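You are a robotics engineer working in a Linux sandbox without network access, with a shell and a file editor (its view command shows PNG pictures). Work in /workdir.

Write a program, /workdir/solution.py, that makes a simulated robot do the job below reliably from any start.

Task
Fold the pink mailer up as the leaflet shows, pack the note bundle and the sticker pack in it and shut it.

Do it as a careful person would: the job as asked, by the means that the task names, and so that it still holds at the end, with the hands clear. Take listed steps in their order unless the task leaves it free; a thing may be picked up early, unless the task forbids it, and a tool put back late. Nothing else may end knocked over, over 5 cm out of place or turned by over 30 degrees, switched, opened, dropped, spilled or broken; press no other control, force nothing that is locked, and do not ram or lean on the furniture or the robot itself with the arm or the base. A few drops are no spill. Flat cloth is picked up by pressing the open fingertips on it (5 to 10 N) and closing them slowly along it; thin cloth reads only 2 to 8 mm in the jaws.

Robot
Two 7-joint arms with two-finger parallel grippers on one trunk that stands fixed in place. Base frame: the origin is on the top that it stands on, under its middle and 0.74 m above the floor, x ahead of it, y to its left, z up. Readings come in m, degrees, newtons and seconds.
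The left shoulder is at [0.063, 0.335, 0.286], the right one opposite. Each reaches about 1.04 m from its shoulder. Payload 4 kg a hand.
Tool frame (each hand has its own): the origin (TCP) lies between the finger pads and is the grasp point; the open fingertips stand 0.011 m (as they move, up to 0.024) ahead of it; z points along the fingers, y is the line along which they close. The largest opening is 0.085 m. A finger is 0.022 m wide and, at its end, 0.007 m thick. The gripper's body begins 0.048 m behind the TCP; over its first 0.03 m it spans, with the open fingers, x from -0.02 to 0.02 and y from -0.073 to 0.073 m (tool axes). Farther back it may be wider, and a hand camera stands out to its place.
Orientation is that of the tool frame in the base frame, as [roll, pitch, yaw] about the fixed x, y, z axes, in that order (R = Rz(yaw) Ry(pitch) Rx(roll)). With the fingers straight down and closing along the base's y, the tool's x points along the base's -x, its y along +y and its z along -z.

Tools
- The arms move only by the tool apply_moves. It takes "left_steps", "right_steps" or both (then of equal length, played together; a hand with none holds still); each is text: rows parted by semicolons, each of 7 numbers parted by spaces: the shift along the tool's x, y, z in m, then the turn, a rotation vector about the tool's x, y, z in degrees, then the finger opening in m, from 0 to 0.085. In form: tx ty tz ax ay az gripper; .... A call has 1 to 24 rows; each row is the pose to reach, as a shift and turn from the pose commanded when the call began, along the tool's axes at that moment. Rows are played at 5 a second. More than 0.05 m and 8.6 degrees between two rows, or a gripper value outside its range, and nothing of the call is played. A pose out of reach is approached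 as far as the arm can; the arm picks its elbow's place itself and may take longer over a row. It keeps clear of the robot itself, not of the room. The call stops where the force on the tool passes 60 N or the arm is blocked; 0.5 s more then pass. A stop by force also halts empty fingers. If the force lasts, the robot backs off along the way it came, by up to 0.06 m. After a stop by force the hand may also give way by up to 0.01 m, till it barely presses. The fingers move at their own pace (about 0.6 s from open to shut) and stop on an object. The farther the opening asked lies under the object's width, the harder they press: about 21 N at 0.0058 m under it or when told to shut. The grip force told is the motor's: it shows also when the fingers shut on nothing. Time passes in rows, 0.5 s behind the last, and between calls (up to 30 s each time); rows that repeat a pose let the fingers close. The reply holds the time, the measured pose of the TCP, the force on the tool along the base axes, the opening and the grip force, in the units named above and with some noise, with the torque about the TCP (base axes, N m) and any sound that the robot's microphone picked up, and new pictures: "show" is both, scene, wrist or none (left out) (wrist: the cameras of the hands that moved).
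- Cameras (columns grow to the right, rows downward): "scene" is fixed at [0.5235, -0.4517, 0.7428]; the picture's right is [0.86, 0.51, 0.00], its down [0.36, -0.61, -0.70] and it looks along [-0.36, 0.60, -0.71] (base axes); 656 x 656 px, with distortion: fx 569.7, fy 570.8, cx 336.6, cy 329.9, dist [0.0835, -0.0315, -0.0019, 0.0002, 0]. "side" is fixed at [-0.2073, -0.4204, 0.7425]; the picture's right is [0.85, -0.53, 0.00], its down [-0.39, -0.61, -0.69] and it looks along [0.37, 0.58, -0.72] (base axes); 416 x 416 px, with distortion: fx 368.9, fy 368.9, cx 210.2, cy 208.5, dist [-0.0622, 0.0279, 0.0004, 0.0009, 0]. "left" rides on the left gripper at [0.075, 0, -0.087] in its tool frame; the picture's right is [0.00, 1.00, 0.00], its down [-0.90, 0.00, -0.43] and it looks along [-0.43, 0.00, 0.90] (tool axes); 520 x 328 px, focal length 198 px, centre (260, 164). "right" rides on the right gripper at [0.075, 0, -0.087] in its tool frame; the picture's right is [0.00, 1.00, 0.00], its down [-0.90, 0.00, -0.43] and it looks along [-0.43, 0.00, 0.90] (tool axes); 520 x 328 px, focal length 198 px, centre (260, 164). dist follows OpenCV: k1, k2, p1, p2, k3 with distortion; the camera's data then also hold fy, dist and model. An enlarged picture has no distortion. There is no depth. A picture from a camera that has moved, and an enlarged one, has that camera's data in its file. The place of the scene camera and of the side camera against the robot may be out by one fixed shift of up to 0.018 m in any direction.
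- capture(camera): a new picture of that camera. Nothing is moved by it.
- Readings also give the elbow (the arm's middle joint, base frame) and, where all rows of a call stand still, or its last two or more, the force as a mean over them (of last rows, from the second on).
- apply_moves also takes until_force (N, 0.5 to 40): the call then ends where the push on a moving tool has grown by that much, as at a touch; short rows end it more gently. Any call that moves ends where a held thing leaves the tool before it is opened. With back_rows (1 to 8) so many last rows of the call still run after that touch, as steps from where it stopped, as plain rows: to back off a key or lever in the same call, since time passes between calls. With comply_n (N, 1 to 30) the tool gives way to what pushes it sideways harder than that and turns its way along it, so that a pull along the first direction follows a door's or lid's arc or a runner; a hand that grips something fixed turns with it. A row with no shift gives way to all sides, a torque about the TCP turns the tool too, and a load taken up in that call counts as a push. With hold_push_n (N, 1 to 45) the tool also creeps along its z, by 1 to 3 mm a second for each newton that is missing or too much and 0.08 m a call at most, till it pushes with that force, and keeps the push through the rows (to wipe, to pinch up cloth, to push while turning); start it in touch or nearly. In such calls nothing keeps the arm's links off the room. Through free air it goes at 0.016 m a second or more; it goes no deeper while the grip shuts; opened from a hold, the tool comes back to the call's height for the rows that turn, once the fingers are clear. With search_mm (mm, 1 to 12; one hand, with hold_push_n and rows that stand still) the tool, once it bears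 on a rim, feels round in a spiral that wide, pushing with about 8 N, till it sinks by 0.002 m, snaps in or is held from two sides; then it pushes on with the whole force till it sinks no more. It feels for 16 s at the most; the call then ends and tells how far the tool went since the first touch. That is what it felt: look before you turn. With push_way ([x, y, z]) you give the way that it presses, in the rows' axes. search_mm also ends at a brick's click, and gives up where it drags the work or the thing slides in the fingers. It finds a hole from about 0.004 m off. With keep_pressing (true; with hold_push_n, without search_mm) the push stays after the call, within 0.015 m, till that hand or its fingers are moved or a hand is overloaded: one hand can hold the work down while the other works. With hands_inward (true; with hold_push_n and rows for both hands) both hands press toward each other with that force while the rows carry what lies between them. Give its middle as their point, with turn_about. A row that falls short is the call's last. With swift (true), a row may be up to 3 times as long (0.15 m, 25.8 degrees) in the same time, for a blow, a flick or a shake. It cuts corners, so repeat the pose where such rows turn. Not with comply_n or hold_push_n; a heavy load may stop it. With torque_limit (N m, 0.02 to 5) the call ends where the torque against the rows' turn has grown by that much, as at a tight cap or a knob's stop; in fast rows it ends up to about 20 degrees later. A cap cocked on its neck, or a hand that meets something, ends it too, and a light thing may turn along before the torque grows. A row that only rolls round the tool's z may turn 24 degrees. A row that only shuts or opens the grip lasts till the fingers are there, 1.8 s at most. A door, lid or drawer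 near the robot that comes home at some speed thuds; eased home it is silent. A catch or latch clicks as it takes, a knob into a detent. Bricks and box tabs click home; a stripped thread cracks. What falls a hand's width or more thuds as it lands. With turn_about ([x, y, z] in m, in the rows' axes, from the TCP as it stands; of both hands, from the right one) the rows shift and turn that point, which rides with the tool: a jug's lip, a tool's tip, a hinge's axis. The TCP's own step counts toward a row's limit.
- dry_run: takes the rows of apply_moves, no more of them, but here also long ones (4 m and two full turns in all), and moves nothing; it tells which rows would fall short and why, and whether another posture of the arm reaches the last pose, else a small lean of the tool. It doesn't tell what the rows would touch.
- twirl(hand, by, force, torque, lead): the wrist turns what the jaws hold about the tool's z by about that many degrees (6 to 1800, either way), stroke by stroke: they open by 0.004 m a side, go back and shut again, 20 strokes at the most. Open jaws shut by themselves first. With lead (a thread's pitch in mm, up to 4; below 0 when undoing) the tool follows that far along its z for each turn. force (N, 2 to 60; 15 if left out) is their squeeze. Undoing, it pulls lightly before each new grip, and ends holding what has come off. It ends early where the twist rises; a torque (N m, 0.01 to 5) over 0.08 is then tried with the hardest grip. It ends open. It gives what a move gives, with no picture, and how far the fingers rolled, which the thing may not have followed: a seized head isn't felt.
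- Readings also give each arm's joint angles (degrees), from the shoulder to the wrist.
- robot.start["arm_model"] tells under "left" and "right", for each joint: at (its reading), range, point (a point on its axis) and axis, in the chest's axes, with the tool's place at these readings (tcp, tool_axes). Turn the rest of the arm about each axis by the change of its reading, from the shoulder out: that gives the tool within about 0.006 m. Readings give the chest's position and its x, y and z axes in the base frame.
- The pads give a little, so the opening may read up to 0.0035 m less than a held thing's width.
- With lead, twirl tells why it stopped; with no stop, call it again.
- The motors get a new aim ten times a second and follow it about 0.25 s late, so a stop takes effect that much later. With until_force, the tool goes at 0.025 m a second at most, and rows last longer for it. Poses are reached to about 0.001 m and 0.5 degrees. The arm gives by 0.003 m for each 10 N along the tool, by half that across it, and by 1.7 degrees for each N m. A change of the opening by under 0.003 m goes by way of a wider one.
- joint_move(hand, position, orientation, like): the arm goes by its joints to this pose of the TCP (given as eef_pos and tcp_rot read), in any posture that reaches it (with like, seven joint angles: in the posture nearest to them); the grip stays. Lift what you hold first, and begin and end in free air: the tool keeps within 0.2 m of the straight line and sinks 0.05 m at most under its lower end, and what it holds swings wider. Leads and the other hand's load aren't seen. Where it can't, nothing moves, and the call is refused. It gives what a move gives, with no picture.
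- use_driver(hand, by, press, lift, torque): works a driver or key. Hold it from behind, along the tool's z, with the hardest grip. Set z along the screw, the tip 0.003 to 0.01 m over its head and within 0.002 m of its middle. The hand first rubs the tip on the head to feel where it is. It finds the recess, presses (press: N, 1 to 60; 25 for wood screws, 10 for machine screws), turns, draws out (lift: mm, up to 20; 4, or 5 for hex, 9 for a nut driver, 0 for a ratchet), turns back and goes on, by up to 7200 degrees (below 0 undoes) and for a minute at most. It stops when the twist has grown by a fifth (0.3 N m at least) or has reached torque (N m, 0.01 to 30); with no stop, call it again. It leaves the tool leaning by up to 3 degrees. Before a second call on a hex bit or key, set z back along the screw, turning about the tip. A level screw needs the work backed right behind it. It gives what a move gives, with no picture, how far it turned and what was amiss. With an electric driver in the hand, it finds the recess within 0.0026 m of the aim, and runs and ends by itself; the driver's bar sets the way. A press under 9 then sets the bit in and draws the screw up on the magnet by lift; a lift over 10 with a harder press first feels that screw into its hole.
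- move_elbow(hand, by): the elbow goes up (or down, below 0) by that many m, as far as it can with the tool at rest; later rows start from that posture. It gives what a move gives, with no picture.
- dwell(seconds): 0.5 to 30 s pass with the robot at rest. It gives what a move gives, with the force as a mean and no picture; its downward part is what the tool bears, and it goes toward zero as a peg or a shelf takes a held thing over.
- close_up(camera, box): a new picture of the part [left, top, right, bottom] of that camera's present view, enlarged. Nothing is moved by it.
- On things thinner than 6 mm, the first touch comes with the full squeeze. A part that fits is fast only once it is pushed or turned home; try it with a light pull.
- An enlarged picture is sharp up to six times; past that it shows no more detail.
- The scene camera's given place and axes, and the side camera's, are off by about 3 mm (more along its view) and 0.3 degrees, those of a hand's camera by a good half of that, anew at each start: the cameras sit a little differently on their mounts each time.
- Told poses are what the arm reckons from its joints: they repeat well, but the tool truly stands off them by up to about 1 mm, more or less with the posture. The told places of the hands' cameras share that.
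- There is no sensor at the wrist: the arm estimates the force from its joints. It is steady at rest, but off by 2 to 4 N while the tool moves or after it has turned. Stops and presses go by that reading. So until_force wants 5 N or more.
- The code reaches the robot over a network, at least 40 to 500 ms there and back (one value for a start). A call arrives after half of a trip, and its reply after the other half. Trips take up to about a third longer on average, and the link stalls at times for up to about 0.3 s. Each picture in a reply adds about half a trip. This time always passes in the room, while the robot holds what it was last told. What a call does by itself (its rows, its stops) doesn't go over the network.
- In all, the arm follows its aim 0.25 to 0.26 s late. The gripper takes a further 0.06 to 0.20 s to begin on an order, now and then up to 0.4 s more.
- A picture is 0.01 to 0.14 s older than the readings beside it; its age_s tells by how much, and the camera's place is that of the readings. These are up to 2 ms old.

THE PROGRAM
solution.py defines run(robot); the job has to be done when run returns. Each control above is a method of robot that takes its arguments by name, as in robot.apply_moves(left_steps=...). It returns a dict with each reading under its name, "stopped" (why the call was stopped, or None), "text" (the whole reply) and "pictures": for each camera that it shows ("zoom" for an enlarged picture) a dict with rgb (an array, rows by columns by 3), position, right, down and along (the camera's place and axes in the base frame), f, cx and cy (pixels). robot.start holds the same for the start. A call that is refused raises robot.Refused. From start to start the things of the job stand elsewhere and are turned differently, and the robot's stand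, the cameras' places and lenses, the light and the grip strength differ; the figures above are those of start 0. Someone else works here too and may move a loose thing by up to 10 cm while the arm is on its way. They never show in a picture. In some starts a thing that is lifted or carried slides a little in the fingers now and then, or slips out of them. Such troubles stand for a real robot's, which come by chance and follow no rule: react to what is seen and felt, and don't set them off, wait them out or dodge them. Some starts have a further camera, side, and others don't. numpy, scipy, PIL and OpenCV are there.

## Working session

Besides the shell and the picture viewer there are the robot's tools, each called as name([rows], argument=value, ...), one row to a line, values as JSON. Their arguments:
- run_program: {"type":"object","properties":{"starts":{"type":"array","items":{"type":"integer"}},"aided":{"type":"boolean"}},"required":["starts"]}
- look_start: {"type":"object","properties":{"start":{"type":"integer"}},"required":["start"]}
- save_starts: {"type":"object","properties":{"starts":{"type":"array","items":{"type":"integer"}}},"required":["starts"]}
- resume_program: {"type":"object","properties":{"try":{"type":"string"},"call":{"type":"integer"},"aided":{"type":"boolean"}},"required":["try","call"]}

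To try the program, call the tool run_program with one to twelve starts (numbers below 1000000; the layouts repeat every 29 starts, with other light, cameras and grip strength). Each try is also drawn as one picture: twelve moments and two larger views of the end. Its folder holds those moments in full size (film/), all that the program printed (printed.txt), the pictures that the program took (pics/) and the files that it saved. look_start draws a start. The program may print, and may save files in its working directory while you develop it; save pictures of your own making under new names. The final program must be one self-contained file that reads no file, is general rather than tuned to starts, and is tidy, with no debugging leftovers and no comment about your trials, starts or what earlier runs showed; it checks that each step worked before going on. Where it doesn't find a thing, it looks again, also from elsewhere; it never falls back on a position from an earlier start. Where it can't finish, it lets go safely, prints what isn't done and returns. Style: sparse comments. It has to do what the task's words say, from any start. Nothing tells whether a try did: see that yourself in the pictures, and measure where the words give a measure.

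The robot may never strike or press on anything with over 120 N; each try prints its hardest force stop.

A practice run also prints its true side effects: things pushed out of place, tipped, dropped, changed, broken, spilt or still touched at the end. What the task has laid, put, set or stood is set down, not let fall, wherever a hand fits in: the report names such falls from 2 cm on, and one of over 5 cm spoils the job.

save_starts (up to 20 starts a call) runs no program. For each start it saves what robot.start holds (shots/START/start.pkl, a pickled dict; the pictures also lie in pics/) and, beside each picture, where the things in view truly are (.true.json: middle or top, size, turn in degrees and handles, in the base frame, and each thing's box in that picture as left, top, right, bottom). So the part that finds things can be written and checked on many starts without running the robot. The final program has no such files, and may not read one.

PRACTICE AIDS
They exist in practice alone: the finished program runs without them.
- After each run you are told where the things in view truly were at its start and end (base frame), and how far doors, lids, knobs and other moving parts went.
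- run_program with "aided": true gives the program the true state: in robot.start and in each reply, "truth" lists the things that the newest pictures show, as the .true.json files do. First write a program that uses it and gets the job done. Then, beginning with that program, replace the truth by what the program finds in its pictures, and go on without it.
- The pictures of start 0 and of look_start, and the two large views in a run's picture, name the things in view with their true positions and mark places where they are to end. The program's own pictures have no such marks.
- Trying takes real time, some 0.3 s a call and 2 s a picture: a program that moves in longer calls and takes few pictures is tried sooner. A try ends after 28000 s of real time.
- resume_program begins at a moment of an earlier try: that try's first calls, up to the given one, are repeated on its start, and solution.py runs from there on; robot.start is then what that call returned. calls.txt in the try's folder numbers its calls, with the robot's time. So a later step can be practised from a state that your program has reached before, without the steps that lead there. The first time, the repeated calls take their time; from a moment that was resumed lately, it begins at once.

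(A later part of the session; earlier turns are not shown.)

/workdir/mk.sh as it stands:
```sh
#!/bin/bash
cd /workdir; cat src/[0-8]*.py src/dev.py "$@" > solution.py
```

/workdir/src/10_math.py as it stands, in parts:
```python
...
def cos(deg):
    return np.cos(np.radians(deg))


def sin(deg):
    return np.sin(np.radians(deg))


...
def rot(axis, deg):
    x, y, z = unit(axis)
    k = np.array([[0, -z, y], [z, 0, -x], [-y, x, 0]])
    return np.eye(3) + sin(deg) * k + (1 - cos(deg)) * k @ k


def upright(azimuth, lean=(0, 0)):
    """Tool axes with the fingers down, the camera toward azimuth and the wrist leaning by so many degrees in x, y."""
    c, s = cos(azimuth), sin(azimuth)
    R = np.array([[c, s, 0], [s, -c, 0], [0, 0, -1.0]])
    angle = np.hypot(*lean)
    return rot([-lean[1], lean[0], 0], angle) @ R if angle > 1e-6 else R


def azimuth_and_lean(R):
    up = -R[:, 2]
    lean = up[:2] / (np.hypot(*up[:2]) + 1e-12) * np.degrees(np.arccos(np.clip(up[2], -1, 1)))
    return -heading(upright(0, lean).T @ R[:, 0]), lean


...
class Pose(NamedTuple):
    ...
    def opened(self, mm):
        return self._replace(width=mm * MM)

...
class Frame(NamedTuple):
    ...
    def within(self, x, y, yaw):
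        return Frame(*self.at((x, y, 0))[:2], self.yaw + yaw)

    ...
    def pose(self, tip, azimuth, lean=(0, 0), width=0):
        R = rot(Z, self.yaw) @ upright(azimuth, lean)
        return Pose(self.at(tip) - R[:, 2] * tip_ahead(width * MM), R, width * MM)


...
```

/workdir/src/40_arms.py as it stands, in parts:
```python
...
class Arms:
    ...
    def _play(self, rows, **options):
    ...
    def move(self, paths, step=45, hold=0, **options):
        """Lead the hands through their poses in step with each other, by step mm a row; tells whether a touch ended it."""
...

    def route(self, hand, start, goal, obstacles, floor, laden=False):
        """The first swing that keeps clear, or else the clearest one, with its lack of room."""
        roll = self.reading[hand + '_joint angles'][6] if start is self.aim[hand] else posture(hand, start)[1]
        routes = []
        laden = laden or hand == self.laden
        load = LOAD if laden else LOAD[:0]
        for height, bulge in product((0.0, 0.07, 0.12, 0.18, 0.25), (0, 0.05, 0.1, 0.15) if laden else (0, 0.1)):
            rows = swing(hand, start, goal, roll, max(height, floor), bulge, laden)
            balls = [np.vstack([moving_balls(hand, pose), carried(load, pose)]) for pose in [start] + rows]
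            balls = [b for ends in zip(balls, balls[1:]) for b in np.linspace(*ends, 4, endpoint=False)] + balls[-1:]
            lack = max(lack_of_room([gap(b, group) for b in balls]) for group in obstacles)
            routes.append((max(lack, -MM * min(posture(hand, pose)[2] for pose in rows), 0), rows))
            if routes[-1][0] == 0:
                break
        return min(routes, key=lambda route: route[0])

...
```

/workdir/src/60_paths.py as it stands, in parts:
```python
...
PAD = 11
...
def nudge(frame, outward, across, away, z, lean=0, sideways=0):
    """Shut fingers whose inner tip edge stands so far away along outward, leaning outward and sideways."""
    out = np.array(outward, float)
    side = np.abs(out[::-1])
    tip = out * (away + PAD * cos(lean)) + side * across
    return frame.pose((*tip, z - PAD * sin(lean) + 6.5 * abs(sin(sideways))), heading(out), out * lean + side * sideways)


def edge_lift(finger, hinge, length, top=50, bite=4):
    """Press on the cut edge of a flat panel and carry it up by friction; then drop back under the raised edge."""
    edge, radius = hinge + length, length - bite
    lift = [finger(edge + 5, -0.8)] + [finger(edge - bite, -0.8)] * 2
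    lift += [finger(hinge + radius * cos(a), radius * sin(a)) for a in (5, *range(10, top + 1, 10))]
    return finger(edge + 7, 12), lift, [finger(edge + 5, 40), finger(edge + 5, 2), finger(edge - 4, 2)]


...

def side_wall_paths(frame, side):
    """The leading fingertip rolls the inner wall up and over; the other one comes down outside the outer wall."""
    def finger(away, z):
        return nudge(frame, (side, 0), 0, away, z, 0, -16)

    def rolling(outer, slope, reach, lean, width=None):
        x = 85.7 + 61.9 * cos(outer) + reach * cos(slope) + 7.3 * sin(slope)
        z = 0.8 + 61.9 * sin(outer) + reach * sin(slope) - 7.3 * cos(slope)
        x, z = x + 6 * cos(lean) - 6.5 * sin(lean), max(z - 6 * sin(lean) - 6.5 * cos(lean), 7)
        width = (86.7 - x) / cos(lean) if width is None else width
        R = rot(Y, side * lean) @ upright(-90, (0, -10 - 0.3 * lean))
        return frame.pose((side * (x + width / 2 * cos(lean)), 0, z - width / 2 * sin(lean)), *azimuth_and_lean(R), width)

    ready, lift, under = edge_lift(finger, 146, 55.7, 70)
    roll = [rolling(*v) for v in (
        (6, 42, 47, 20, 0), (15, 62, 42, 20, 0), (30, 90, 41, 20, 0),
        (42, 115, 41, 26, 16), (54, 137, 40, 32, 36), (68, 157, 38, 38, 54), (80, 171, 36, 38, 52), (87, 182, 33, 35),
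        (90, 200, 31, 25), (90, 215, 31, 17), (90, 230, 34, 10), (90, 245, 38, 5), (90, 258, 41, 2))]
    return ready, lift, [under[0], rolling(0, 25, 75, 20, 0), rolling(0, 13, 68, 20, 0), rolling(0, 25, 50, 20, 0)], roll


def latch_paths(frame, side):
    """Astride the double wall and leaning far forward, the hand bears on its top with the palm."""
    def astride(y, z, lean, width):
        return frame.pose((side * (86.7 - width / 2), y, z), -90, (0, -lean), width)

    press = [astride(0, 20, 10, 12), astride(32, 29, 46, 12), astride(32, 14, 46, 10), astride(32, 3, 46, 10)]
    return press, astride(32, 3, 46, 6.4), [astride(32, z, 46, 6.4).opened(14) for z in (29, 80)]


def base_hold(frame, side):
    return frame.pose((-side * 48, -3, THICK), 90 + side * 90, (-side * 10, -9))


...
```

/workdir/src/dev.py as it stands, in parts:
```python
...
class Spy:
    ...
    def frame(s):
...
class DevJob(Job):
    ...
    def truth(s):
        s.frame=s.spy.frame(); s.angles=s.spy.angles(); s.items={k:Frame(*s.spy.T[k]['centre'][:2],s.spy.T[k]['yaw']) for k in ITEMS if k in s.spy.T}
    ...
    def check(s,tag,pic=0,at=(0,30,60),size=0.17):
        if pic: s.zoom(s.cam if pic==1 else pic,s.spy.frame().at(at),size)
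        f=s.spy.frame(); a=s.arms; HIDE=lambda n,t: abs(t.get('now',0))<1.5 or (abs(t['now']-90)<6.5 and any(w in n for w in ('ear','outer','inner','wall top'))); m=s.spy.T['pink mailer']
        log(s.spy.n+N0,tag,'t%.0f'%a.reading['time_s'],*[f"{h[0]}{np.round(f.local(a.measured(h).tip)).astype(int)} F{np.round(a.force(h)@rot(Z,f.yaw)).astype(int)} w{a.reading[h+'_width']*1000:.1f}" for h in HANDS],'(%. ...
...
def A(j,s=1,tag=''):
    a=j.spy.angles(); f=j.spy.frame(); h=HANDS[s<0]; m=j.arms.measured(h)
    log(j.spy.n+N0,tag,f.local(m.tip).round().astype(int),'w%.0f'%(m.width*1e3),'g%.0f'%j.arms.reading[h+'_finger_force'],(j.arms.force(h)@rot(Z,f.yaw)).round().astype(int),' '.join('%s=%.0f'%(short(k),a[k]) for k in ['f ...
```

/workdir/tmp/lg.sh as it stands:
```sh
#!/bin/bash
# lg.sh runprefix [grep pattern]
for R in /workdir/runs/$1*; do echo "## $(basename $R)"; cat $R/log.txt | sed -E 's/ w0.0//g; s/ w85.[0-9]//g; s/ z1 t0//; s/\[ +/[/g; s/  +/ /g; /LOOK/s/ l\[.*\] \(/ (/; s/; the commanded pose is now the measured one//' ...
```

View /workdir/tmp/m.png

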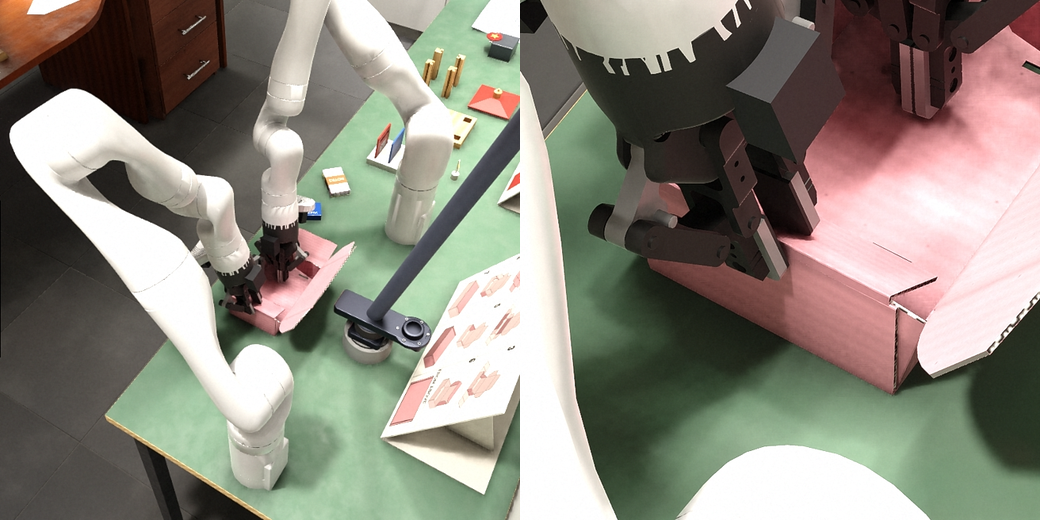

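```bash
cd /workdir
python3 - <<'E'
import re
p='src/60_paths.py'; s=open(p).read()
a=s.index('def side_wall_paths'); b=s.index('def latch_paths')
s=s[:a]+'''def side_wall_paths(frame, side):
    """The leading fingertip rolls the inner wall up and over; the other one comes down outside the outer wall.

    That one must keep the wall just short of upright: leaning in, it turns the ears under the inner wall, which jams.
    """
    def finger(away, z):
        return nudge(frame, (side, 0), 0, away, z, 0, -16)

    def jaws(x, z, lean, width):
        R = rot(Y, side * lean) @ upright(-90, (0, -10 - 0.3 * lean))
        return frame.pose((side * (x - width / 2 * cos(lean)), 0, z + width / 2 * sin(lean)), *azimuth_and_lean(R), width)

    def rolling(outer, slope, reach, lean, width):
        x = 85.7 + 61.9 * cos(outer) + reach * cos(slope) + 7.3 * sin(slope)
        z = 0.8 + 61.9 * sin(outer) + reach * sin(slope) - 7.3 * cos(slope)
        x, z = x + 6 * cos(lean) - 6.5 * sin(lean), max(z - 6 * sin(lean) - 6.5 * cos(lean), 7)
        return jaws(x + width * cos(lean), z - width * sin(lean), lean, width)

    ready, lift, under = edge_lift(finger, 146, 55.7, 60)
    roll = [rolling(*v) for v in ((6, 42, 47, 20, 0), (15, 62, 42, 20, 0), (30, 90, 41, 20, 0),
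                                  (42, 115, 41, 26, 16), (54, 137, 40, 32, 36), (68, 157, 36, 36, 50))]
    over = [jaws(*v) for v in ((99, 46, 32, 40), (94, 47, 27, 32), (88, 49, 24, 32), (87.5, 47, 10, 32), (87.7, 38, 0, 32),
                               (88, 26, 0, 32), (90, 22, 0, 24), (90, 20, 0, 16))]
    return ready, lift, [under[0], rolling(0, 25, 75, 20, 0), rolling(0, 13, 68, 20, 0), rolling(0, 25, 50, 20, 0)], roll, over


'''+s[b:]
open(p,'w').write(s)
p='src/40_arms.py'; s=open(p).read()
s=s.replace('''    def route(self''','''    def keep_pressing(self, hand, newtons):
        aim = self.aim[hand]
        self._play({hand: [aim] * 3}, hold_push_n=newtons, push_way=list(aim.R.T @ -Z), keep_pressing=True)

    def route(self''')
open(p,'w').write(s)
E
cat > exp/a6.py <<'E'
N0=127
def main(j):
    j.cam='scene'; j.spy.capture(camera='scene'); j.spy.capture(camera='right'); j.truth()
    arms=j.arms; f=j.frame.within(DX,0,0); A(j); hand='left'
    arms.keep_pressing('right',25); j.check('kp')
    ready, lift, under, roll, over = side_wall_paths(f, 1)
    arms.move({'left':roll},step=10); A(j)
    for part in (over[:3],over[3:6],over[6:]):
        try: arms.move({'left':part},step=5)
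        finally: A(j)
    j.check('rolled')
    press, seated, leave = latch_paths(f, 1)
    arms.move({hand: press}, step=8, hold=1); A(j,1,'press')
    for _ in range(5):
        arms.move({hand: [seated.opened(0)] * 4}); A(j,1,'shut')
        arms.move({hand: [seated.opened(12)] * 3}); A(j,1,'open')
        if arms.clicks >= 2: break
    j.check('latch')
    arms.move({hand: leave}, step=15); A(j)
DX=0
E
./mk.sh exp/a6.py; W=260 tmp/lg.sh 038_start32 'squared|lift|under|roll|latch|click' | head -30
```

```text
## 038_start32
71 lift t112 l[55 -106 42] F[-2 -4 0] r[56 24 2] F[5 -6 19] (189 61 -34.6) front=46
102 lift t163 l[-1 268 39] F[-4 12 6] r[-2 -27 4] F[3 -8 22] (190 48 -15.4) front=82 fe-=2 fe+=-3 flap=48
167 squared t284 l[220 -1 15] F[1 3 -1] r[-48 -3 2] F[-8 2 25] (226 2 90.0) back=78 front=84 fe-=71 lid=-23
168 lift t289 l[174 -2 51] F[2 1 -2] r[-48 -3 2] F[-8 1 26] (226 1 90.2) back=77 front=84 fe-=71
169 under t293 l[199 -2 8] F[2 0 -4] r[-48 -3 2] F[-8 1 25] (226 2 90.2) back=77 front=84 fe-=71
171 roll t300 l[79 -6 20] F[1 -4 0] w11.2 r[-48 -3 2] F[-7 2 25] (225 2 90.8) back=89 front=82 fe-=71
173 latch t305 l[86 1 20] F[7 -4 48] w12.5 r[-48 -6 3] F[-5 4 26] (214 1 98.9) back=86 front=82 fe-=71 be+=77
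174 latch t307 l[87 2 12] F[8 -3 20] w12.2 r[-48 -6 3] F[-6 4 26] (214 1 99.2) back=78 front=81 fe-=71 be+=79
175 latch t310 l[88 3 12] F[8 -2 21] w11.5 r[-48 -6 3] F[-6 4 26] (214 1 99.3) back=76 front=81 fe-=71
176 latch t312 l[88 3 12] F[9 -2 21] w12.2 r[-48 -6 3] F[-6 4 26] (214 0 99.3) back=76 front=81 fe-=71
177 latch t315 l[89 4 12] F[10 -1 19] w12.2 r[-48 -6 3] F[-6 4 26] (214 0 99.3) back=76 front=82 fe-=71 be+=83
204 squared t355 l[220 0 15] F[3 2 -1] r[-47 -3 2] F[-7 1 24] (226 0 90.0) back=78 front=84 fe-=71 lid=-22
205 lift t360 l[177 0 53] F[7 3 5] r[-47 -4 2] F[-8 0 25] (225 -1 90.2) back=77 front=84 fe-=71 i+=66 r+=5
206 under t364 l[200 -2 7] F[1 1 -4] r[-47 -4 2] F[-7 0 25] (225 -1 90.2) back=77 front=84 fe-=71 i+=31
208 roll t371 l[80 -2 23] F[-1 3 11] w13.4 r[-47 -3 2] F[-7 0 25] (226 -1 90.2) back=78 front=83 fe-=71 i+=122 r+=46
210 latch t376 l[82 15 15] F[1 -1 31] w12.8 r[-47 -4 3] F[-4 4 26] (219 0 94.3) back=81 front=84 fe-=71 i+=113 r+=61
211 latch t379 l[84 15 15] F[2 -4 30] w12.8 r[-47 -5 3] F[-5 3 26] (219 0 94.3) back=82 front=84 fe-=71 i+=103 r+=73
212 latch t381 l[84 15 15] F[1 -2 32] w12.2 r[-47 -5 3] F[-5 3 26] (219 0 94.3) back=83 front=83 fe-=71 i+=105 r+=73
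213 latch t383 l[84 15 15] F[4 -3 28] w12.2 r[-47 -5 3] F[-5 3 26] (219 0 94.3) back=83 front=83 fe-=71 i+=106 r+=73
214 latch t386 l[84 15 14] F[3 -3 29] w12.2 r[-47 -5 3] F[-5 3 26] (219 0 94.3) back=84 front=84 fe-=71
 >> 215 ['heard: click, click']
```

resume_program(try="038_start57", call=127, aided=true)

```text
start 57: the program ran to its end; ended at 282 s after 19 calls; force stops 0; side effects: wj mailer is still touched; wj mailer right inner is still touched; picture: runs/041_start57/film.png
truly, at the start (base frame, m): pink mailer middle [0.212, -0.016, 0.001], turned 84.0 degrees; note bundle middle [0.27, -0.386, 0.009], turned -47.0 degrees; pink mailer inside top [0.208, -0.016, 0.002], turned 84.0 degrees; sticker pack middle [0.202, 0.329, 0.009], turned -153.0 degrees; pink mailer right front ear middle [0.306, 0.082, 0.001], turned to -0.0 degrees (shut 90.0, open 0.0); pink mailer front wall middle [0.296, -0.026, 0.001], turned to 0.0 degrees (shut 90.0, open 0.0); pink mailer right inner wall middle [0.231, 0.158, 0.001], turned to 0.0 degrees (shut 90.0, open 0.0); pink mailer right wall top middle [0.228, 0.128, 0.001], turned to 0.0 degrees (shut 90.0, open 0.0); pink mailer right outer wall middle [0.224, 0.097, 0.001], turned to -0.0 degrees (shut 90.0, open 0.0); pink mailer left front ear middle [0.283, -0.133, 0.001], turned to -0.0 degrees (shut 90.0, open 0.0); pink mailer left inner wall middle [0.193, -0.191, 0.001], turned to 0.0 degrees (shut 90.0, open 0.0); pink mailer left wall top middle [0.196, -0.161, 0.001], turned to 0.0 degrees (shut 90.0, open 0.0); pink mailer left outer wall middle [0.199, -0.13, 0.001], turned to -0.0 degrees (shut 90.0, open 0.0); pink mailer right back ear middle [0.141, 0.1, 0.001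], turned to 0.0 degrees (shut 90.0, open 0.0); slotted wall middle [0.222, -0.545, 0.044], turned 90.0 degrees; pink mailer back wall middle [0.128, -0.007, 0.001], turned to -0.0 degrees (shut 90.0, open 0.0)
truly, at the end (base frame, m): pink mailer middle [0.219, 0.002, 0.001], turned 94.0 degrees; note bundle middle [0.27, -0.386, 0.009], turned -47.0 degrees; pink mailer inside top [0.215, 0.001, 0.002], turned 94.0 degrees; sticker pack middle [0.28, -0.261, 0.009], turned -150.0 degrees; pink mailer right inner wall middle [0.213, 0.096, 0.061], turned to 71.7 degrees (shut 90.0, open 0.0); pink mailer left front ear middle [0.261, -0.088, 0.03], turned to 70.2 degrees (shut 90.0, open 0.0); pink mailer left back ear middle [0.187, -0.085, 0.033], turned to 87.7 degrees (shut 90.0, open 0.0); pink mailer right wall top middle [0.212, 0.122, 0.049], turned to 34.3 degrees (shut 90.0, open 0.0); pink mailer left outer wall middle [0.227, -0.113, 0.001], turned to 0.2 degrees (shut 90.0, open 0.0); pink mailer right back ear middle [0.176, 0.083, 0.033], turned to 88.6 degrees (shut 90.0, open 0.0); pink mailer front wall middle [0.278, 0.005, 0.029], turned to 83.8 degrees (shut 90.0, open 0.0); pink mailer right outer wall middle [0.213, 0.105, 0.024], turned to 52.2 degrees (shut 90.0, open 0.0); pink mailer right front ear middle [0.248, 0.089, 0.03], turned to 86.6 degrees (shut 90.0, open 0.0); pink mailer back wall middle [0.157, -0.002, 0.029], turned to 77.5 degrees (shut 90.0, open 0.0); pink mailer left wall top middle [0.229, -0.143, 0.001], turned to -0.0 degrees (shut 90.0, open 0.0); pink mailer right lid wing middle [0.114, 0.094, 0.104], turned to 0.3 degrees (shut 90.0, open 0.0)
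truly, parts that move: pink mailer right front ear turns from 90 (shut) to 0 (open) degrees: -0 at the start, -0 to 91 on the way, 86.6 at the end; pink mailer front wall turns from 90 (shut) to 0 (open) degrees: 0 at the start, 0 to 84.5 on the way, 83.8 at the end; pink mailer right inner wall turns from 90 (shut) to 0 (open) degrees: 0 at the start, 0 to 122.6 on the way, 71.7 at the end; pink mailer right wall top turns from 90 (shut) to 0 (open) degrees: 0 at the start, 0 to 60.5 on the way, 34.3 at the end; pink mailer right outer wall turns from 90 (shut) to 0 (open) degrees: -0 at the start, -0 to 90.5 on the way, 52.2 at the end; pink mailer left front ear turns from 90 (shut) to 0 (open) degrees: -0 at the start, -0 to 70.2 on the way, 70.2 at the end; pink mailer left inner wall turns from 90 (shut) to 0 (open) degrees: 0 at the start, 0 to 0 on the way, -0 at the end; pink mailer left wall top turns from 90 (shut) to 0 (open) degrees: 0 at the start, 0 to 0 on the way, -0 at the end
```

```bash
cd /workdir && W=250 tmp/lg.sh 041
```

```text
## 041_start57
129 [199 -2 8] w0 g24 [8 -7 0] front=84 back=77 fe+=86 be+=88 o+=0 r+=1 i+=33 (224.8 1.0 89.8)
130 kp t250 l[199 -2 8] F[7 -7 1] r[-48 -4 3] F[-5 0 25] (225 1 89.8) back=77 front=84 fe-=70 i+=32
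131 [100 0 55] w50 g0 [8 -9 2] front=84 back=77 fe+=86 be+=88 o+=67 r+=12 i+=87 (224.9 1.0 89.8)
132 [73 0 56] w32 g1 [7 -5 0] front=84 back=77 fe+=90 be+=90 o+=90 r+=8 i+=88 (224.9 1.0 89.8)
133 [71 -1 28] w32 g2 [6 -8 4] front=84 back=77 fe+=90 be+=90 o+=90 r+=18 i+=123 (224.9 1.0 89.8)
134 [79 -1 21] w18 g6 [0 -8 4] front=84 back=78 fe+=90 be+=90 o+=90 r+=41 i+=122 (224.9 1.0 89.8)
134 rolled t260 l[79 -1 21] F[0 -8 4] w18.0 r[-48 -4 3] F[-5 0 24] (225 1 89.8) back=78 front=84 fe-=70 i+=122 r+=41
135 press [80 18 18] w16 g18 [11 -12 46] front=84 back=80 fe+=90 be+=90 o+=90 r+=49 i+=119 (219.0 1.6 93.9)
136 shut [84 17 17] w10 g24 [11 -14 43] front=84 back=81 fe+=90 be+=90 o+=90 r+=56 i+=121 (219.0 1.6 93.9)
137 open [84 17 17] w13 g1 [7 -8 3] front=84 back=82 fe+=90 be+=90 o+=90 r+=58 i+=117 (219.0 1.6 93.9)
138 shut [84 16 17] w7 g31 [9 -9 5] front=84 back=82 fe+=90 be+=90 o+=90 r+=58 i+=122 (218.9 1.6 93.8)
139 open [85 17 17] w12 g0 [8 -11 6] front=84 back=82 fe+=91 be+=91 o+=90 r+=57 i+=120 (218.9 1.6 93.8)
140 shut [84 17 17] w7 g30 [8 -9 4] front=84 back=82 fe+=90 be+=90 o+=90 r+=58 i+=122 (219.2 1.6 93.6)
141 open [85 17 17] w12 g0 [8 -11 3] front=84 back=83 fe+=91 be+=90 o+=90 r+=59 i+=118 (219.2 1.6 93.6)
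142 shut [84 17 18] w7 g30 [7 -12 5] front=84 back=83 fe+=90 be+=90 o+=90 r+=59 i+=121 (219.2 1.6 93.6)
143 open [84 17 17] w12 g0 [8 -11 4] front=84 back=83 fe+=91 be+=90 o+=90 r+=60 i+=116 (219.2 1.6 93.6)
144 shut [84 17 18] w7 g30 [7 -12 6] front=84 back=83 fe+=90 be+=90 o+=90 r+=60 i+=120 (219.2 1.6 93.6)
145 open [84 17 17] w12 g0 [8 -13 5] front=84 back=83 fe+=91 be+=90 o+=90 r+=60 i+=116 (219.2 1.6 93.6)
145 latch t280 l[84 17 17] F[8 -13 5] w11.5 r[-48 -5 3] F[-2 3 26] (219 2 93.6) back=83 front=84 fe-=70 i+=116 r+=60
146 [84 21 80] w14 g0 [7 -11 1] front=84 back=78 fe+=87 be+=89 o+=52 r+=34 i+=72 (219.4 1.6 93.7)
```

```bash
cd /workdir
W=200 tmp/lg.sh 038 ' over | ear |LOOK inspect' | grep -E 'over|front=' | cut -c1-190 | head -24; grep -h -E "latch|click" runs/03[123]*/log.txt | cut -c1-200 | head
```

```text
74 over t121 l[56 -32 19] F[-3 -4 5] r[55 24 2] F[4 -5 19] (189 61 -34.6) front=145 fe-=-16 fe+=-16
83 LOOK inspect t139 (189 61 -34.7) front=83 fe+=-3
95 LOOK inspect t154 (190 50 -15.0) front=85 fe+=-3
106 over t176 l[-2 33 18] F[0 5 7] r[-2 -27 4] F[2 -8 21] (190 48 -15.5) back=146 front=82 be-=-18 lid=-48 be+=-18 fe+=-3 flap=16
113 LOOK inspect t185 (190 48 -15.3) back=77 front=82 be-=-6 lid=-22 be+=-6 fe+=-3 flap=16
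132 ear t220 l[48 -3 3] F[3 3 24] r[-49 -27 10] F[-5 -1 2] (225 1 89.8) back=72 front=80 be-=-6 fe-=157 be+=-6 fe+=-3
136 ear t234 l[48 -3 3] F[3 3 23] r[-51 33 8] F[-4 -1 2] (226 1 89.8) back=72 front=80 be-=154 fe-=110 lid=-23 be+=-6 fe+=-3
148 ear t249 l[50 -26 8] F[2 1 -3] r[-48 -3 2] F[-8 1 26] (226 1 89.8) back=72 front=81 fe-=71 be+=-6 fe+=154
152 ear t262 l[52 33 7] F[1 0 -1] r[-48 -3 2] F[-7 1 26] (226 1 89.8) back=72 front=73 fe-=71 lid=-23 be+=155 fe+=111
183 LOOK inspect t321 (214 0 99.3) front=82 fe-=71 be+=83
34 over t66 l[-25 24 3] F[-2 4 24] r[-25 -31 19] F[0 -6 3] (212 -17 83.7) front=146 fe-=-19 fe+=-19
41 LOOK inspect t80 (212 -17 83.7) front=84 fe-=-5 fe+=-5
53 LOOK inspect t99 (195 43 -11.9) front=84 fe+=-5
64 over t124 l[0 33 19] F[7 12 9] r[-1 -28 4] F[5 -4 22] (196 42 -12.0) back=145 front=82 be-=-15 fe-=-17 lid=-45 be+=-15 fe+=-5 flap=16
71 LOOK inspect t133 (196 42 -11.7) back=77 front=82 lid=-21 fe+=-5 flap=16
90 ear t171 l[47 -2 3] F[11 -2 28] r[-50 -28 9] F[-1 1 -5] (225 2 89.5) back=72 front=80 fe-=156 fe+=-5
94 ear t184 l[47 -2 3] F[10 -3 28] r[-52 32 7] F[0 -3 -1] (226 1 89.5) back=71 front=73 be-=154 fe-=111 lid=-21 fe+=-5
106 ear t203 l[50 -26 9] F[8 -7 -2] r[-48 -3 3] F[-4 -3 25] (226 1 89.5) back=71 front=80 fe-=70 fe+=153
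110 ear t216 l[53 34 7] F[6 -6 2] r[-48 -3 3] F[-4 -3 25] (226 2 89.5) back=71 front=74 fe-=70 lid=-21 be+=156 fe+=110
145 LOOK inspect t273 (223 -15 87.0) front=84 fe-=70 i+=61 o+=49 r+=2
164 LOOK inspect t317 (222 -23 86.7) front=82 fe-=71 i+=54 o+=50 r+=37
   >> 7 ['heard: click, click']
87 latch t208 l[82 31 13] F[-2  2 40] w12.4 r[-48  -3   3] F[-2  2 24] w0.0 (226 0 90.4 z1 t0) back=84 front=84 be-=88 fe-=70 be+=90 fe+=90 i+=92 o+=90 r+=87
   >> 5 ['heard: click, click']
88 latch t210 l[82 31 13] F[ 1  2 38] w12.4 r[-48  -3   3] F[-3  2 24] w0.0 (226 0 90.4 z1 t0) back=84 front=84 be-=88 fe-=70 be+=91 fe+=91 i+=90 o+=90 r+=89
100 latch t246 l[47 -2  3] F[ 3  2 26] w0.0 r[-82  36   9] F[ 1  4 20] w12.0 (227 -0 90.4 z1 t0) back=91 front=87 be-=88 fe-=89 i-=71 r-=2 be+=90 fe+=90 i+=90 o+=90 r+=89
101 latch t253 l[47 -2  3] F[ 3  1 26] w0.0 r[-83  36   9] F[-2  4 18] w12.4 (227 -0 90.4 z1 t0) back=91 front=87 be-=88 fe-=89 i-=71 r-=2 be+=90 fe+=90 i+=90 o+=90 r+=89
102 latch t261 l[47 -2  3] F[ 3  1 27] w0.0 r[-83  36   9] F[-1  4 20] w12.4 (227 -0 90.3 z1 t0) back=91 front=87 be-=88 fe-=89 i-=71 r-=2 be+=90 fe+=90 i+=90 o+=90 r+=89
103 latch t268 l[47 -2  3] F[ 3  1 26] w0.0 r[-83  36   9] F[-1  4 20] w12.4 (227 -0 90.5 z1 t0) back=91 front=87 be-=88 fe-=89 i-=71 r-=2 be+=90 fe+=90 i+=90 o+=90 r+=89
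87 latch t208 l[82 31 13] F[-2  2 40] w12.4 r[-48  -3   3] F[-2  2 24] w0.0 (226 0 90.4 z1 t0) back=84 front=84 be-=88 fe-=70 be+=90 fe+=90 i+=92 o+=90 r+=87
   >> 5 ['heard: click, click']
```

```bash
cd /workdir && python3 - <<'E'
p='src/60_paths.py'; s=open(p).read()
a=s.index('def side_wall_paths'); b=s.index('def base_hold')
s=s[:a]+'''def astride(frame, side, x, z, width, lean=0, bow=46):
    """Fingers across a side wall, the outer one's lowest corner at x, z; the wrist leans outward and bows forward."""
    R = rot(Y, side * lean) @ upright(-90, (0, -bow))
    tip = (side * (x - width / 2 * cos(lean)), 23, z + width / 2 * sin(lean)) - PAD * R[:, 0]
    return frame.pose(tip, *azimuth_and_lean(R), width)


def side_wall_paths(frame, side):
    """The leading fingertip rolls the inner wall up and over; the other one comes down outside the outer wall.

    That one must keep the wall just short of upright: leaning in, it turns the ears under the inner wall, which jams.
    """
    def finger(away, z):
        return nudge(frame, (side, 0), 0, away, z, 0, -16)

    def rolling(outer, slope, reach, lean=20, width=0):
        x = 85.7 + 61.9 * cos(outer) + reach * cos(slope) + 7.3 * sin(slope)
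        z = 0.8 + 61.9 * sin(outer) + reach * sin(slope) - 7.3 * cos(slope)
        x, z = x + 6 * cos(lean) - 6.5 * sin(lean), max(z - 2 - 6 * sin(lean) - 6.5 * cos(lean), 4)
        return astride(frame, side, x + width * cos(lean), z - width * sin(lean), width, lean, 20)

    ready, lift, under = edge_lift(finger, 146, 55.7, 60)
    roll = [rolling(*v) for v in ((6, 42, 47), (15, 62, 42), (30, 90, 41), (42, 115, 41, 26, 16), (54, 137, 40, 32, 36),
                                  (68, 157, 36, 36, 50))]
    over = [astride(frame, side, *v) for v in ((99, 44, 40, 32, 20), (94, 45, 32, 27, 20), (88.5, 47, 32, 24, 20),
                                               (88, 47, 32, 10, 25), (88, 45, 32), (88, 24, 32), (90, 20, 24), (90, 16, 16))]
    return ready, lift, [under[0], rolling(0, 25, 78), rolling(0, 13, 71), rolling(0, 25, 50)], roll, over


def latch_paths(frame, side):
    """Astride the double wall and bowing far forward, the hand bears on its top with the palm."""
    press = [astride(frame, side, 88.5, z, 11) for z in (14, -5)]
    return press, astride(frame, side, 86.7, -5, 6.4), [astride(frame, side, 90.5, z, 14) for z in (21, 72)]


'''+s[b:]
open(p,'w').write(s)
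E
cat > exp/a6.py <<'E'
N0=127
def main(j):
    j.cam='scene'; j.spy.capture(camera='scene'); j.spy.capture(camera='right'); j.truth()
    arms=j.arms; f=j.frame.within(DX,0,0); A(j); hand='left'
    arms.keep_pressing('right',25)
    ready, lift, under, roll, over = side_wall_paths(f, 1)
    arms.move({'left':under[2:]+roll},step=10); A(j)
    for part in (over[:3],over[3:5],over[5:6],over[6:]):
        try: arms.move({'left':part},step=6)
        finally: A(j)
    j.check('rolled')
    press, seated, leave = latch_paths(f, 1)
    arms.move({hand: press[0]}, hold=1); A(j,1,'narrow')
    arms.move({hand: press[1]}, step=5, hold=1); A(j,1,'press')
    for _ in range(10):
        arms.move({hand: [seated.opened(0)] * 4+[seated.opened(12)] * 3}); A(j,1,'open')
        if arms.clicks >= 2: break
    j.check('latch')
    arms.move({hand: leave}, step=15); A(j)
DX=0
E
./mk.sh exp/a6.py
```

```text
(no output)
```

resume_program(try="038_start57", call=127, aided=true)

```text
start 57: the program ran to its end; ended at 280 s after 16 calls; force stops 0; side effects: wj mailer is still touched; picture: runs/042_start57/film.png
truly, at the start (base frame, m): pink mailer middle [0.212, -0.016, 0.001], turned 84.0 degrees; note bundle middle [0.27, -0.386, 0.009], turned -47.0 degrees; pink mailer inside top [0.208, -0.016, 0.002], turned 84.0 degrees; sticker pack middle [0.202, 0.329, 0.009], turned -153.0 degrees; pink mailer right front ear middle [0.306, 0.082, 0.001], turned to -0.0 degrees (shut 90.0, open 0.0); pink mailer front wall middle [0.296, -0.026, 0.001], turned to 0.0 degrees (shut 90.0, open 0.0); pink mailer right inner wall middle [0.231, 0.158, 0.001], turned to 0.0 degrees (shut 90.0, open 0.0); pink mailer right wall top middle [0.228, 0.128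, 0.001], turned to 0.0 degrees (shut 90.0, open 0.0); pink mailer right outer wall middle [0.224, 0.097, 0.001], turned to -0.0 degrees (shut 90.0, open 0.0); pink mailer left front ear middle [0.283, -0.133, 0.001], turned to -0.0 degrees (shut 90.0, open 0.0); pink mailer left inner wall middle [0.193, -0.191, 0.001], turned to 0.0 degrees (shut 90.0, open 0.0); pink mailer left wall top middle [0.196, -0.161, 0.001], turned to 0.0 degrees (shut 90.0, open 0.0); pink mailer left outer wall middle [0.199, -0.13, 0.001], turned to -0.0 degrees (shut 90.0, open 0.0); pink mailer right back ear middle [0.141, 0.1, 0.001], turned to 0.0 degrees (shut 90.0, open 0.0); slotted wall middle [0.222, -0.545, 0.044], turned 90.0 degrees; pink mailer back wall middle [0.128, -0.007, 0.001], turned to -0.0 degrees (shut 90.0, open 0.0)
truly, at the end (base frame, m): pink mailer middle [0.225, 0.001, 0.001], turned 90.0 degrees; note bundle middle [0.27, -0.386, 0.009], turned -47.0 degrees; pink mailer inside top [0.221, 0.001, 0.002], turned 90.0 degrees; sticker pack middle [0.28, -0.261, 0.009], turned -150.0 degrees; pink mailer right wall top middle [0.225, 0.085, 0.058], turned to 87.0 degrees (shut 90.0, open 0.0); pink mailer left front ear middle [0.261, -0.09, 0.03], turned to 70.2 degrees (shut 90.0, open 0.0); pink mailer left back ear middle [0.191, -0.083, 0.03], turned to 87.7 degrees (shut 90.0, open 0.0); pink mailer right inner wall middle [0.225, 0.082, 0.03], turned to 92.3 degrees (shut 90.0, open 0.0); pink mailer right outer wall middle [0.225, 0.087, 0.03], turned to 89.5 degrees (shut 90.0, open 0.0); pink mailer left outer wall middle [0.225, -0.113, 0.001], turned to 0.0 degrees (shut 90.0, open 0.0); pink mailer right back ear middle [0.191, 0.085, 0.03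], turned to 89.4 degrees (shut 90.0, open 0.0); pink mailer front wall middle [0.284, 0.001, 0.029], turned to 84.1 degrees (shut 90.0, open 0.0); pink mailer right lid wing middle [0.137, 0.1, 0.108], turned to 0.3 degrees (shut 90.0, open 0.0); pink mailer right front ear middle [0.259, 0.085, 0.03], turned to 89.4 degrees (shut 90.0, open 0.0); pink mailer back wall middle [0.166, 0.001, 0.029], turned to 83.9 degrees (shut 90.0, open 0.0); pink mailer left wall top middle [0.225, -0.144, 0.001], turned to -0.0 degrees (shut 90.0, open 0.0)
truly, parts that move: pink mailer right front ear turns from 90 (shut) to 0 (open) degrees: -0 at the start, -0 to 92 on the way, 89.4 at the end; pink mailer front wall turns from 90 (shut) to 0 (open) degrees: 0 at the start, 0 to 84.5 on the way, 84.1 at the end; pink mailer right inner wall turns from 90 (shut) to 0 (open) degrees: 0 at the start, 0 to 125.6 on the way, 92.3 at the end; pink mailer right wall top turns from 90 (shut) to 0 (open) degrees: 0 at the start, 0 to 87.2 on the way, 87 at the end; pink mailer right outer wall turns from 90 (shut) to 0 (open) degrees: -0 at the start, -0 to 90.6 on the way, 89.5 at the end; pink mailer left front ear turns from 90 (shut) to 0 (open) degrees: -0 at the start, -0 to 70.2 on the way, 70.2 at the end; pink mailer left inner wall turns from 90 (shut) to 0 (open) degrees: 0 at the start, 0 to 0 on the way, -0 at the end; pink mailer left wall top turns from 90 (shut) to 0 (open) degrees: 0 at the start, 0 to 0 on the way, -0 at the end
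```

```bash
cd /workdir && W=250 tmp/lg.sh 042
```

```text
## 042_start57
129 [199 -2 8] w0 g24 [8 -7 0] front=84 back=77 fe+=86 be+=88 o+=0 r+=1 i+=33 (224.8 1.0 89.8)
131 [102 33 56] w50 g0 [7 -7 0] front=84 back=77 fe+=86 be+=88 o+=64 r+=12 i+=86 (224.9 1.0 89.8)
132 [75 33 58] w32 g1 [9 -7 1] front=84 back=77 fe+=89 be+=89 o+=88 r+=9 i+=87 (224.9 1.0 89.8)
133 [72 30 53] w32 g1 [6 -11 3] front=84 back=77 fe+=89 be+=89 o+=89 r+=10 i+=111 (224.9 1.0 89.8)
134 [71 30 33] w32 g2 [6 -11 6] front=84 back=77 fe+=90 be+=90 o+=90 r+=18 i+=123 (224.9 1.0 89.8)
135 [78 30 28] w18 g11 [5 -9 14] front=84 back=78 fe+=90 be+=90 o+=90 r+=36 i+=126 (224.9 1.0 89.8)
135 rolled t262 l[78 30 28] F[5 -9 14] w17.5 r[-48 -4 3] F[-5 0 25] (225 1 89.8) back=78 front=84 fe-=70 i+=126 r+=36
136 narrow [83 30 25] w9 g9 [9 -9 11] front=84 back=78 fe+=90 be+=90 o+=90 r+=50 i+=126 (224.9 1.0 89.8)
137 press [79 30 19] w16 g17 [8 -11 48] front=84 back=80 fe+=89 be+=89 o+=90 r+=50 i+=117 (224.9 1.0 89.8)
138 open [80 28 16] w14 g6 [8 -9 41] front=84 back=81 fe+=90 be+=90 o+=90 r+=58 i+=113 (225.0 1.5 89.9)
139 open [81 28 15] w12 g1 [8 -9 39] front=84 back=82 fe+=92 be+=92 o+=91 r+=71 i+=103 (225.0 1.5 89.9)
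140 open [82 28 15] w12 g0 [9 -8 37] front=84 back=83 fe+=90 be+=91 o+=90 r+=73 i+=105 (225.0 1.3 90.0)
141 open [82 28 15] w12 g0 [8 -9 38] front=84 back=83 fe+=90 be+=90 o+=90 r+=73 i+=106 (225.0 1.3 90.0)
 >> 15 ['heard: click, click']
142 open [82 28 14] w12 g0 [9 -9 37] front=84 back=84 fe+=90 be+=91 o+=90 r+=87 i+=92 (225.0 1.3 90.0)
142 latch t278 l[82 28 14] F[9 -9 37] w11.5 r[-48 -4 3] F[-4 1 24] (225 1 90.0) back=84 front=84 fe-=70
143 [83 30 80] w14 g0 [8 -10 1] front=84 back=84 fe+=89 be+=89 o+=90 r+=87 i+=92 (225.0 1.3 90.0)
```

```bash
cd /workdir
W=420 tmp/lg.sh 038_start30 'reach|While|items|Stuck' | head -14
```

```text
## 038_start30
 items [('n', [0.194, -0.315, 0.009], -5.0, 0), ('s', [0.049, 0.224, 0.009], 14.0, 0)]
 items [('n', [0.194, -0.315, 0.009], -5.0, 0), ('s', [0.125, 0.276, 0.009], 18.0, 0)]
While trying to clear the sticker pack out of the way: the sticker pack has moved.
 >> 24 ["right hand out of reach, approached as far as the arm can: row 2 (row 2: the arm would meet the robot's body; short by 0.008 m and 0.0 degrees)"]
While trying to clear the sticker pack out of the way: the right hand fell short of its place.
 >> 37 ["right hand out of reach, approached as far as the arm can: row 2 (row 2: the arm would meet the robot's body; short by 0.005 m and 0.0 degrees)"]
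While trying to clear the sticker pack out of the way: the right hand fell short of its place.
 >> 50 ["right hand out of reach, approached as far as the arm can: row 2 (row 2: the arm would meet the robot's body; short by 0.004 m and 0.0 degrees)"]
While trying to clear the sticker pack out of the way: the right hand fell short of its place.
 raise Stuck('could not ' + what)
<run_path>.Stuck: could not clear the sticker pack out of the way
```

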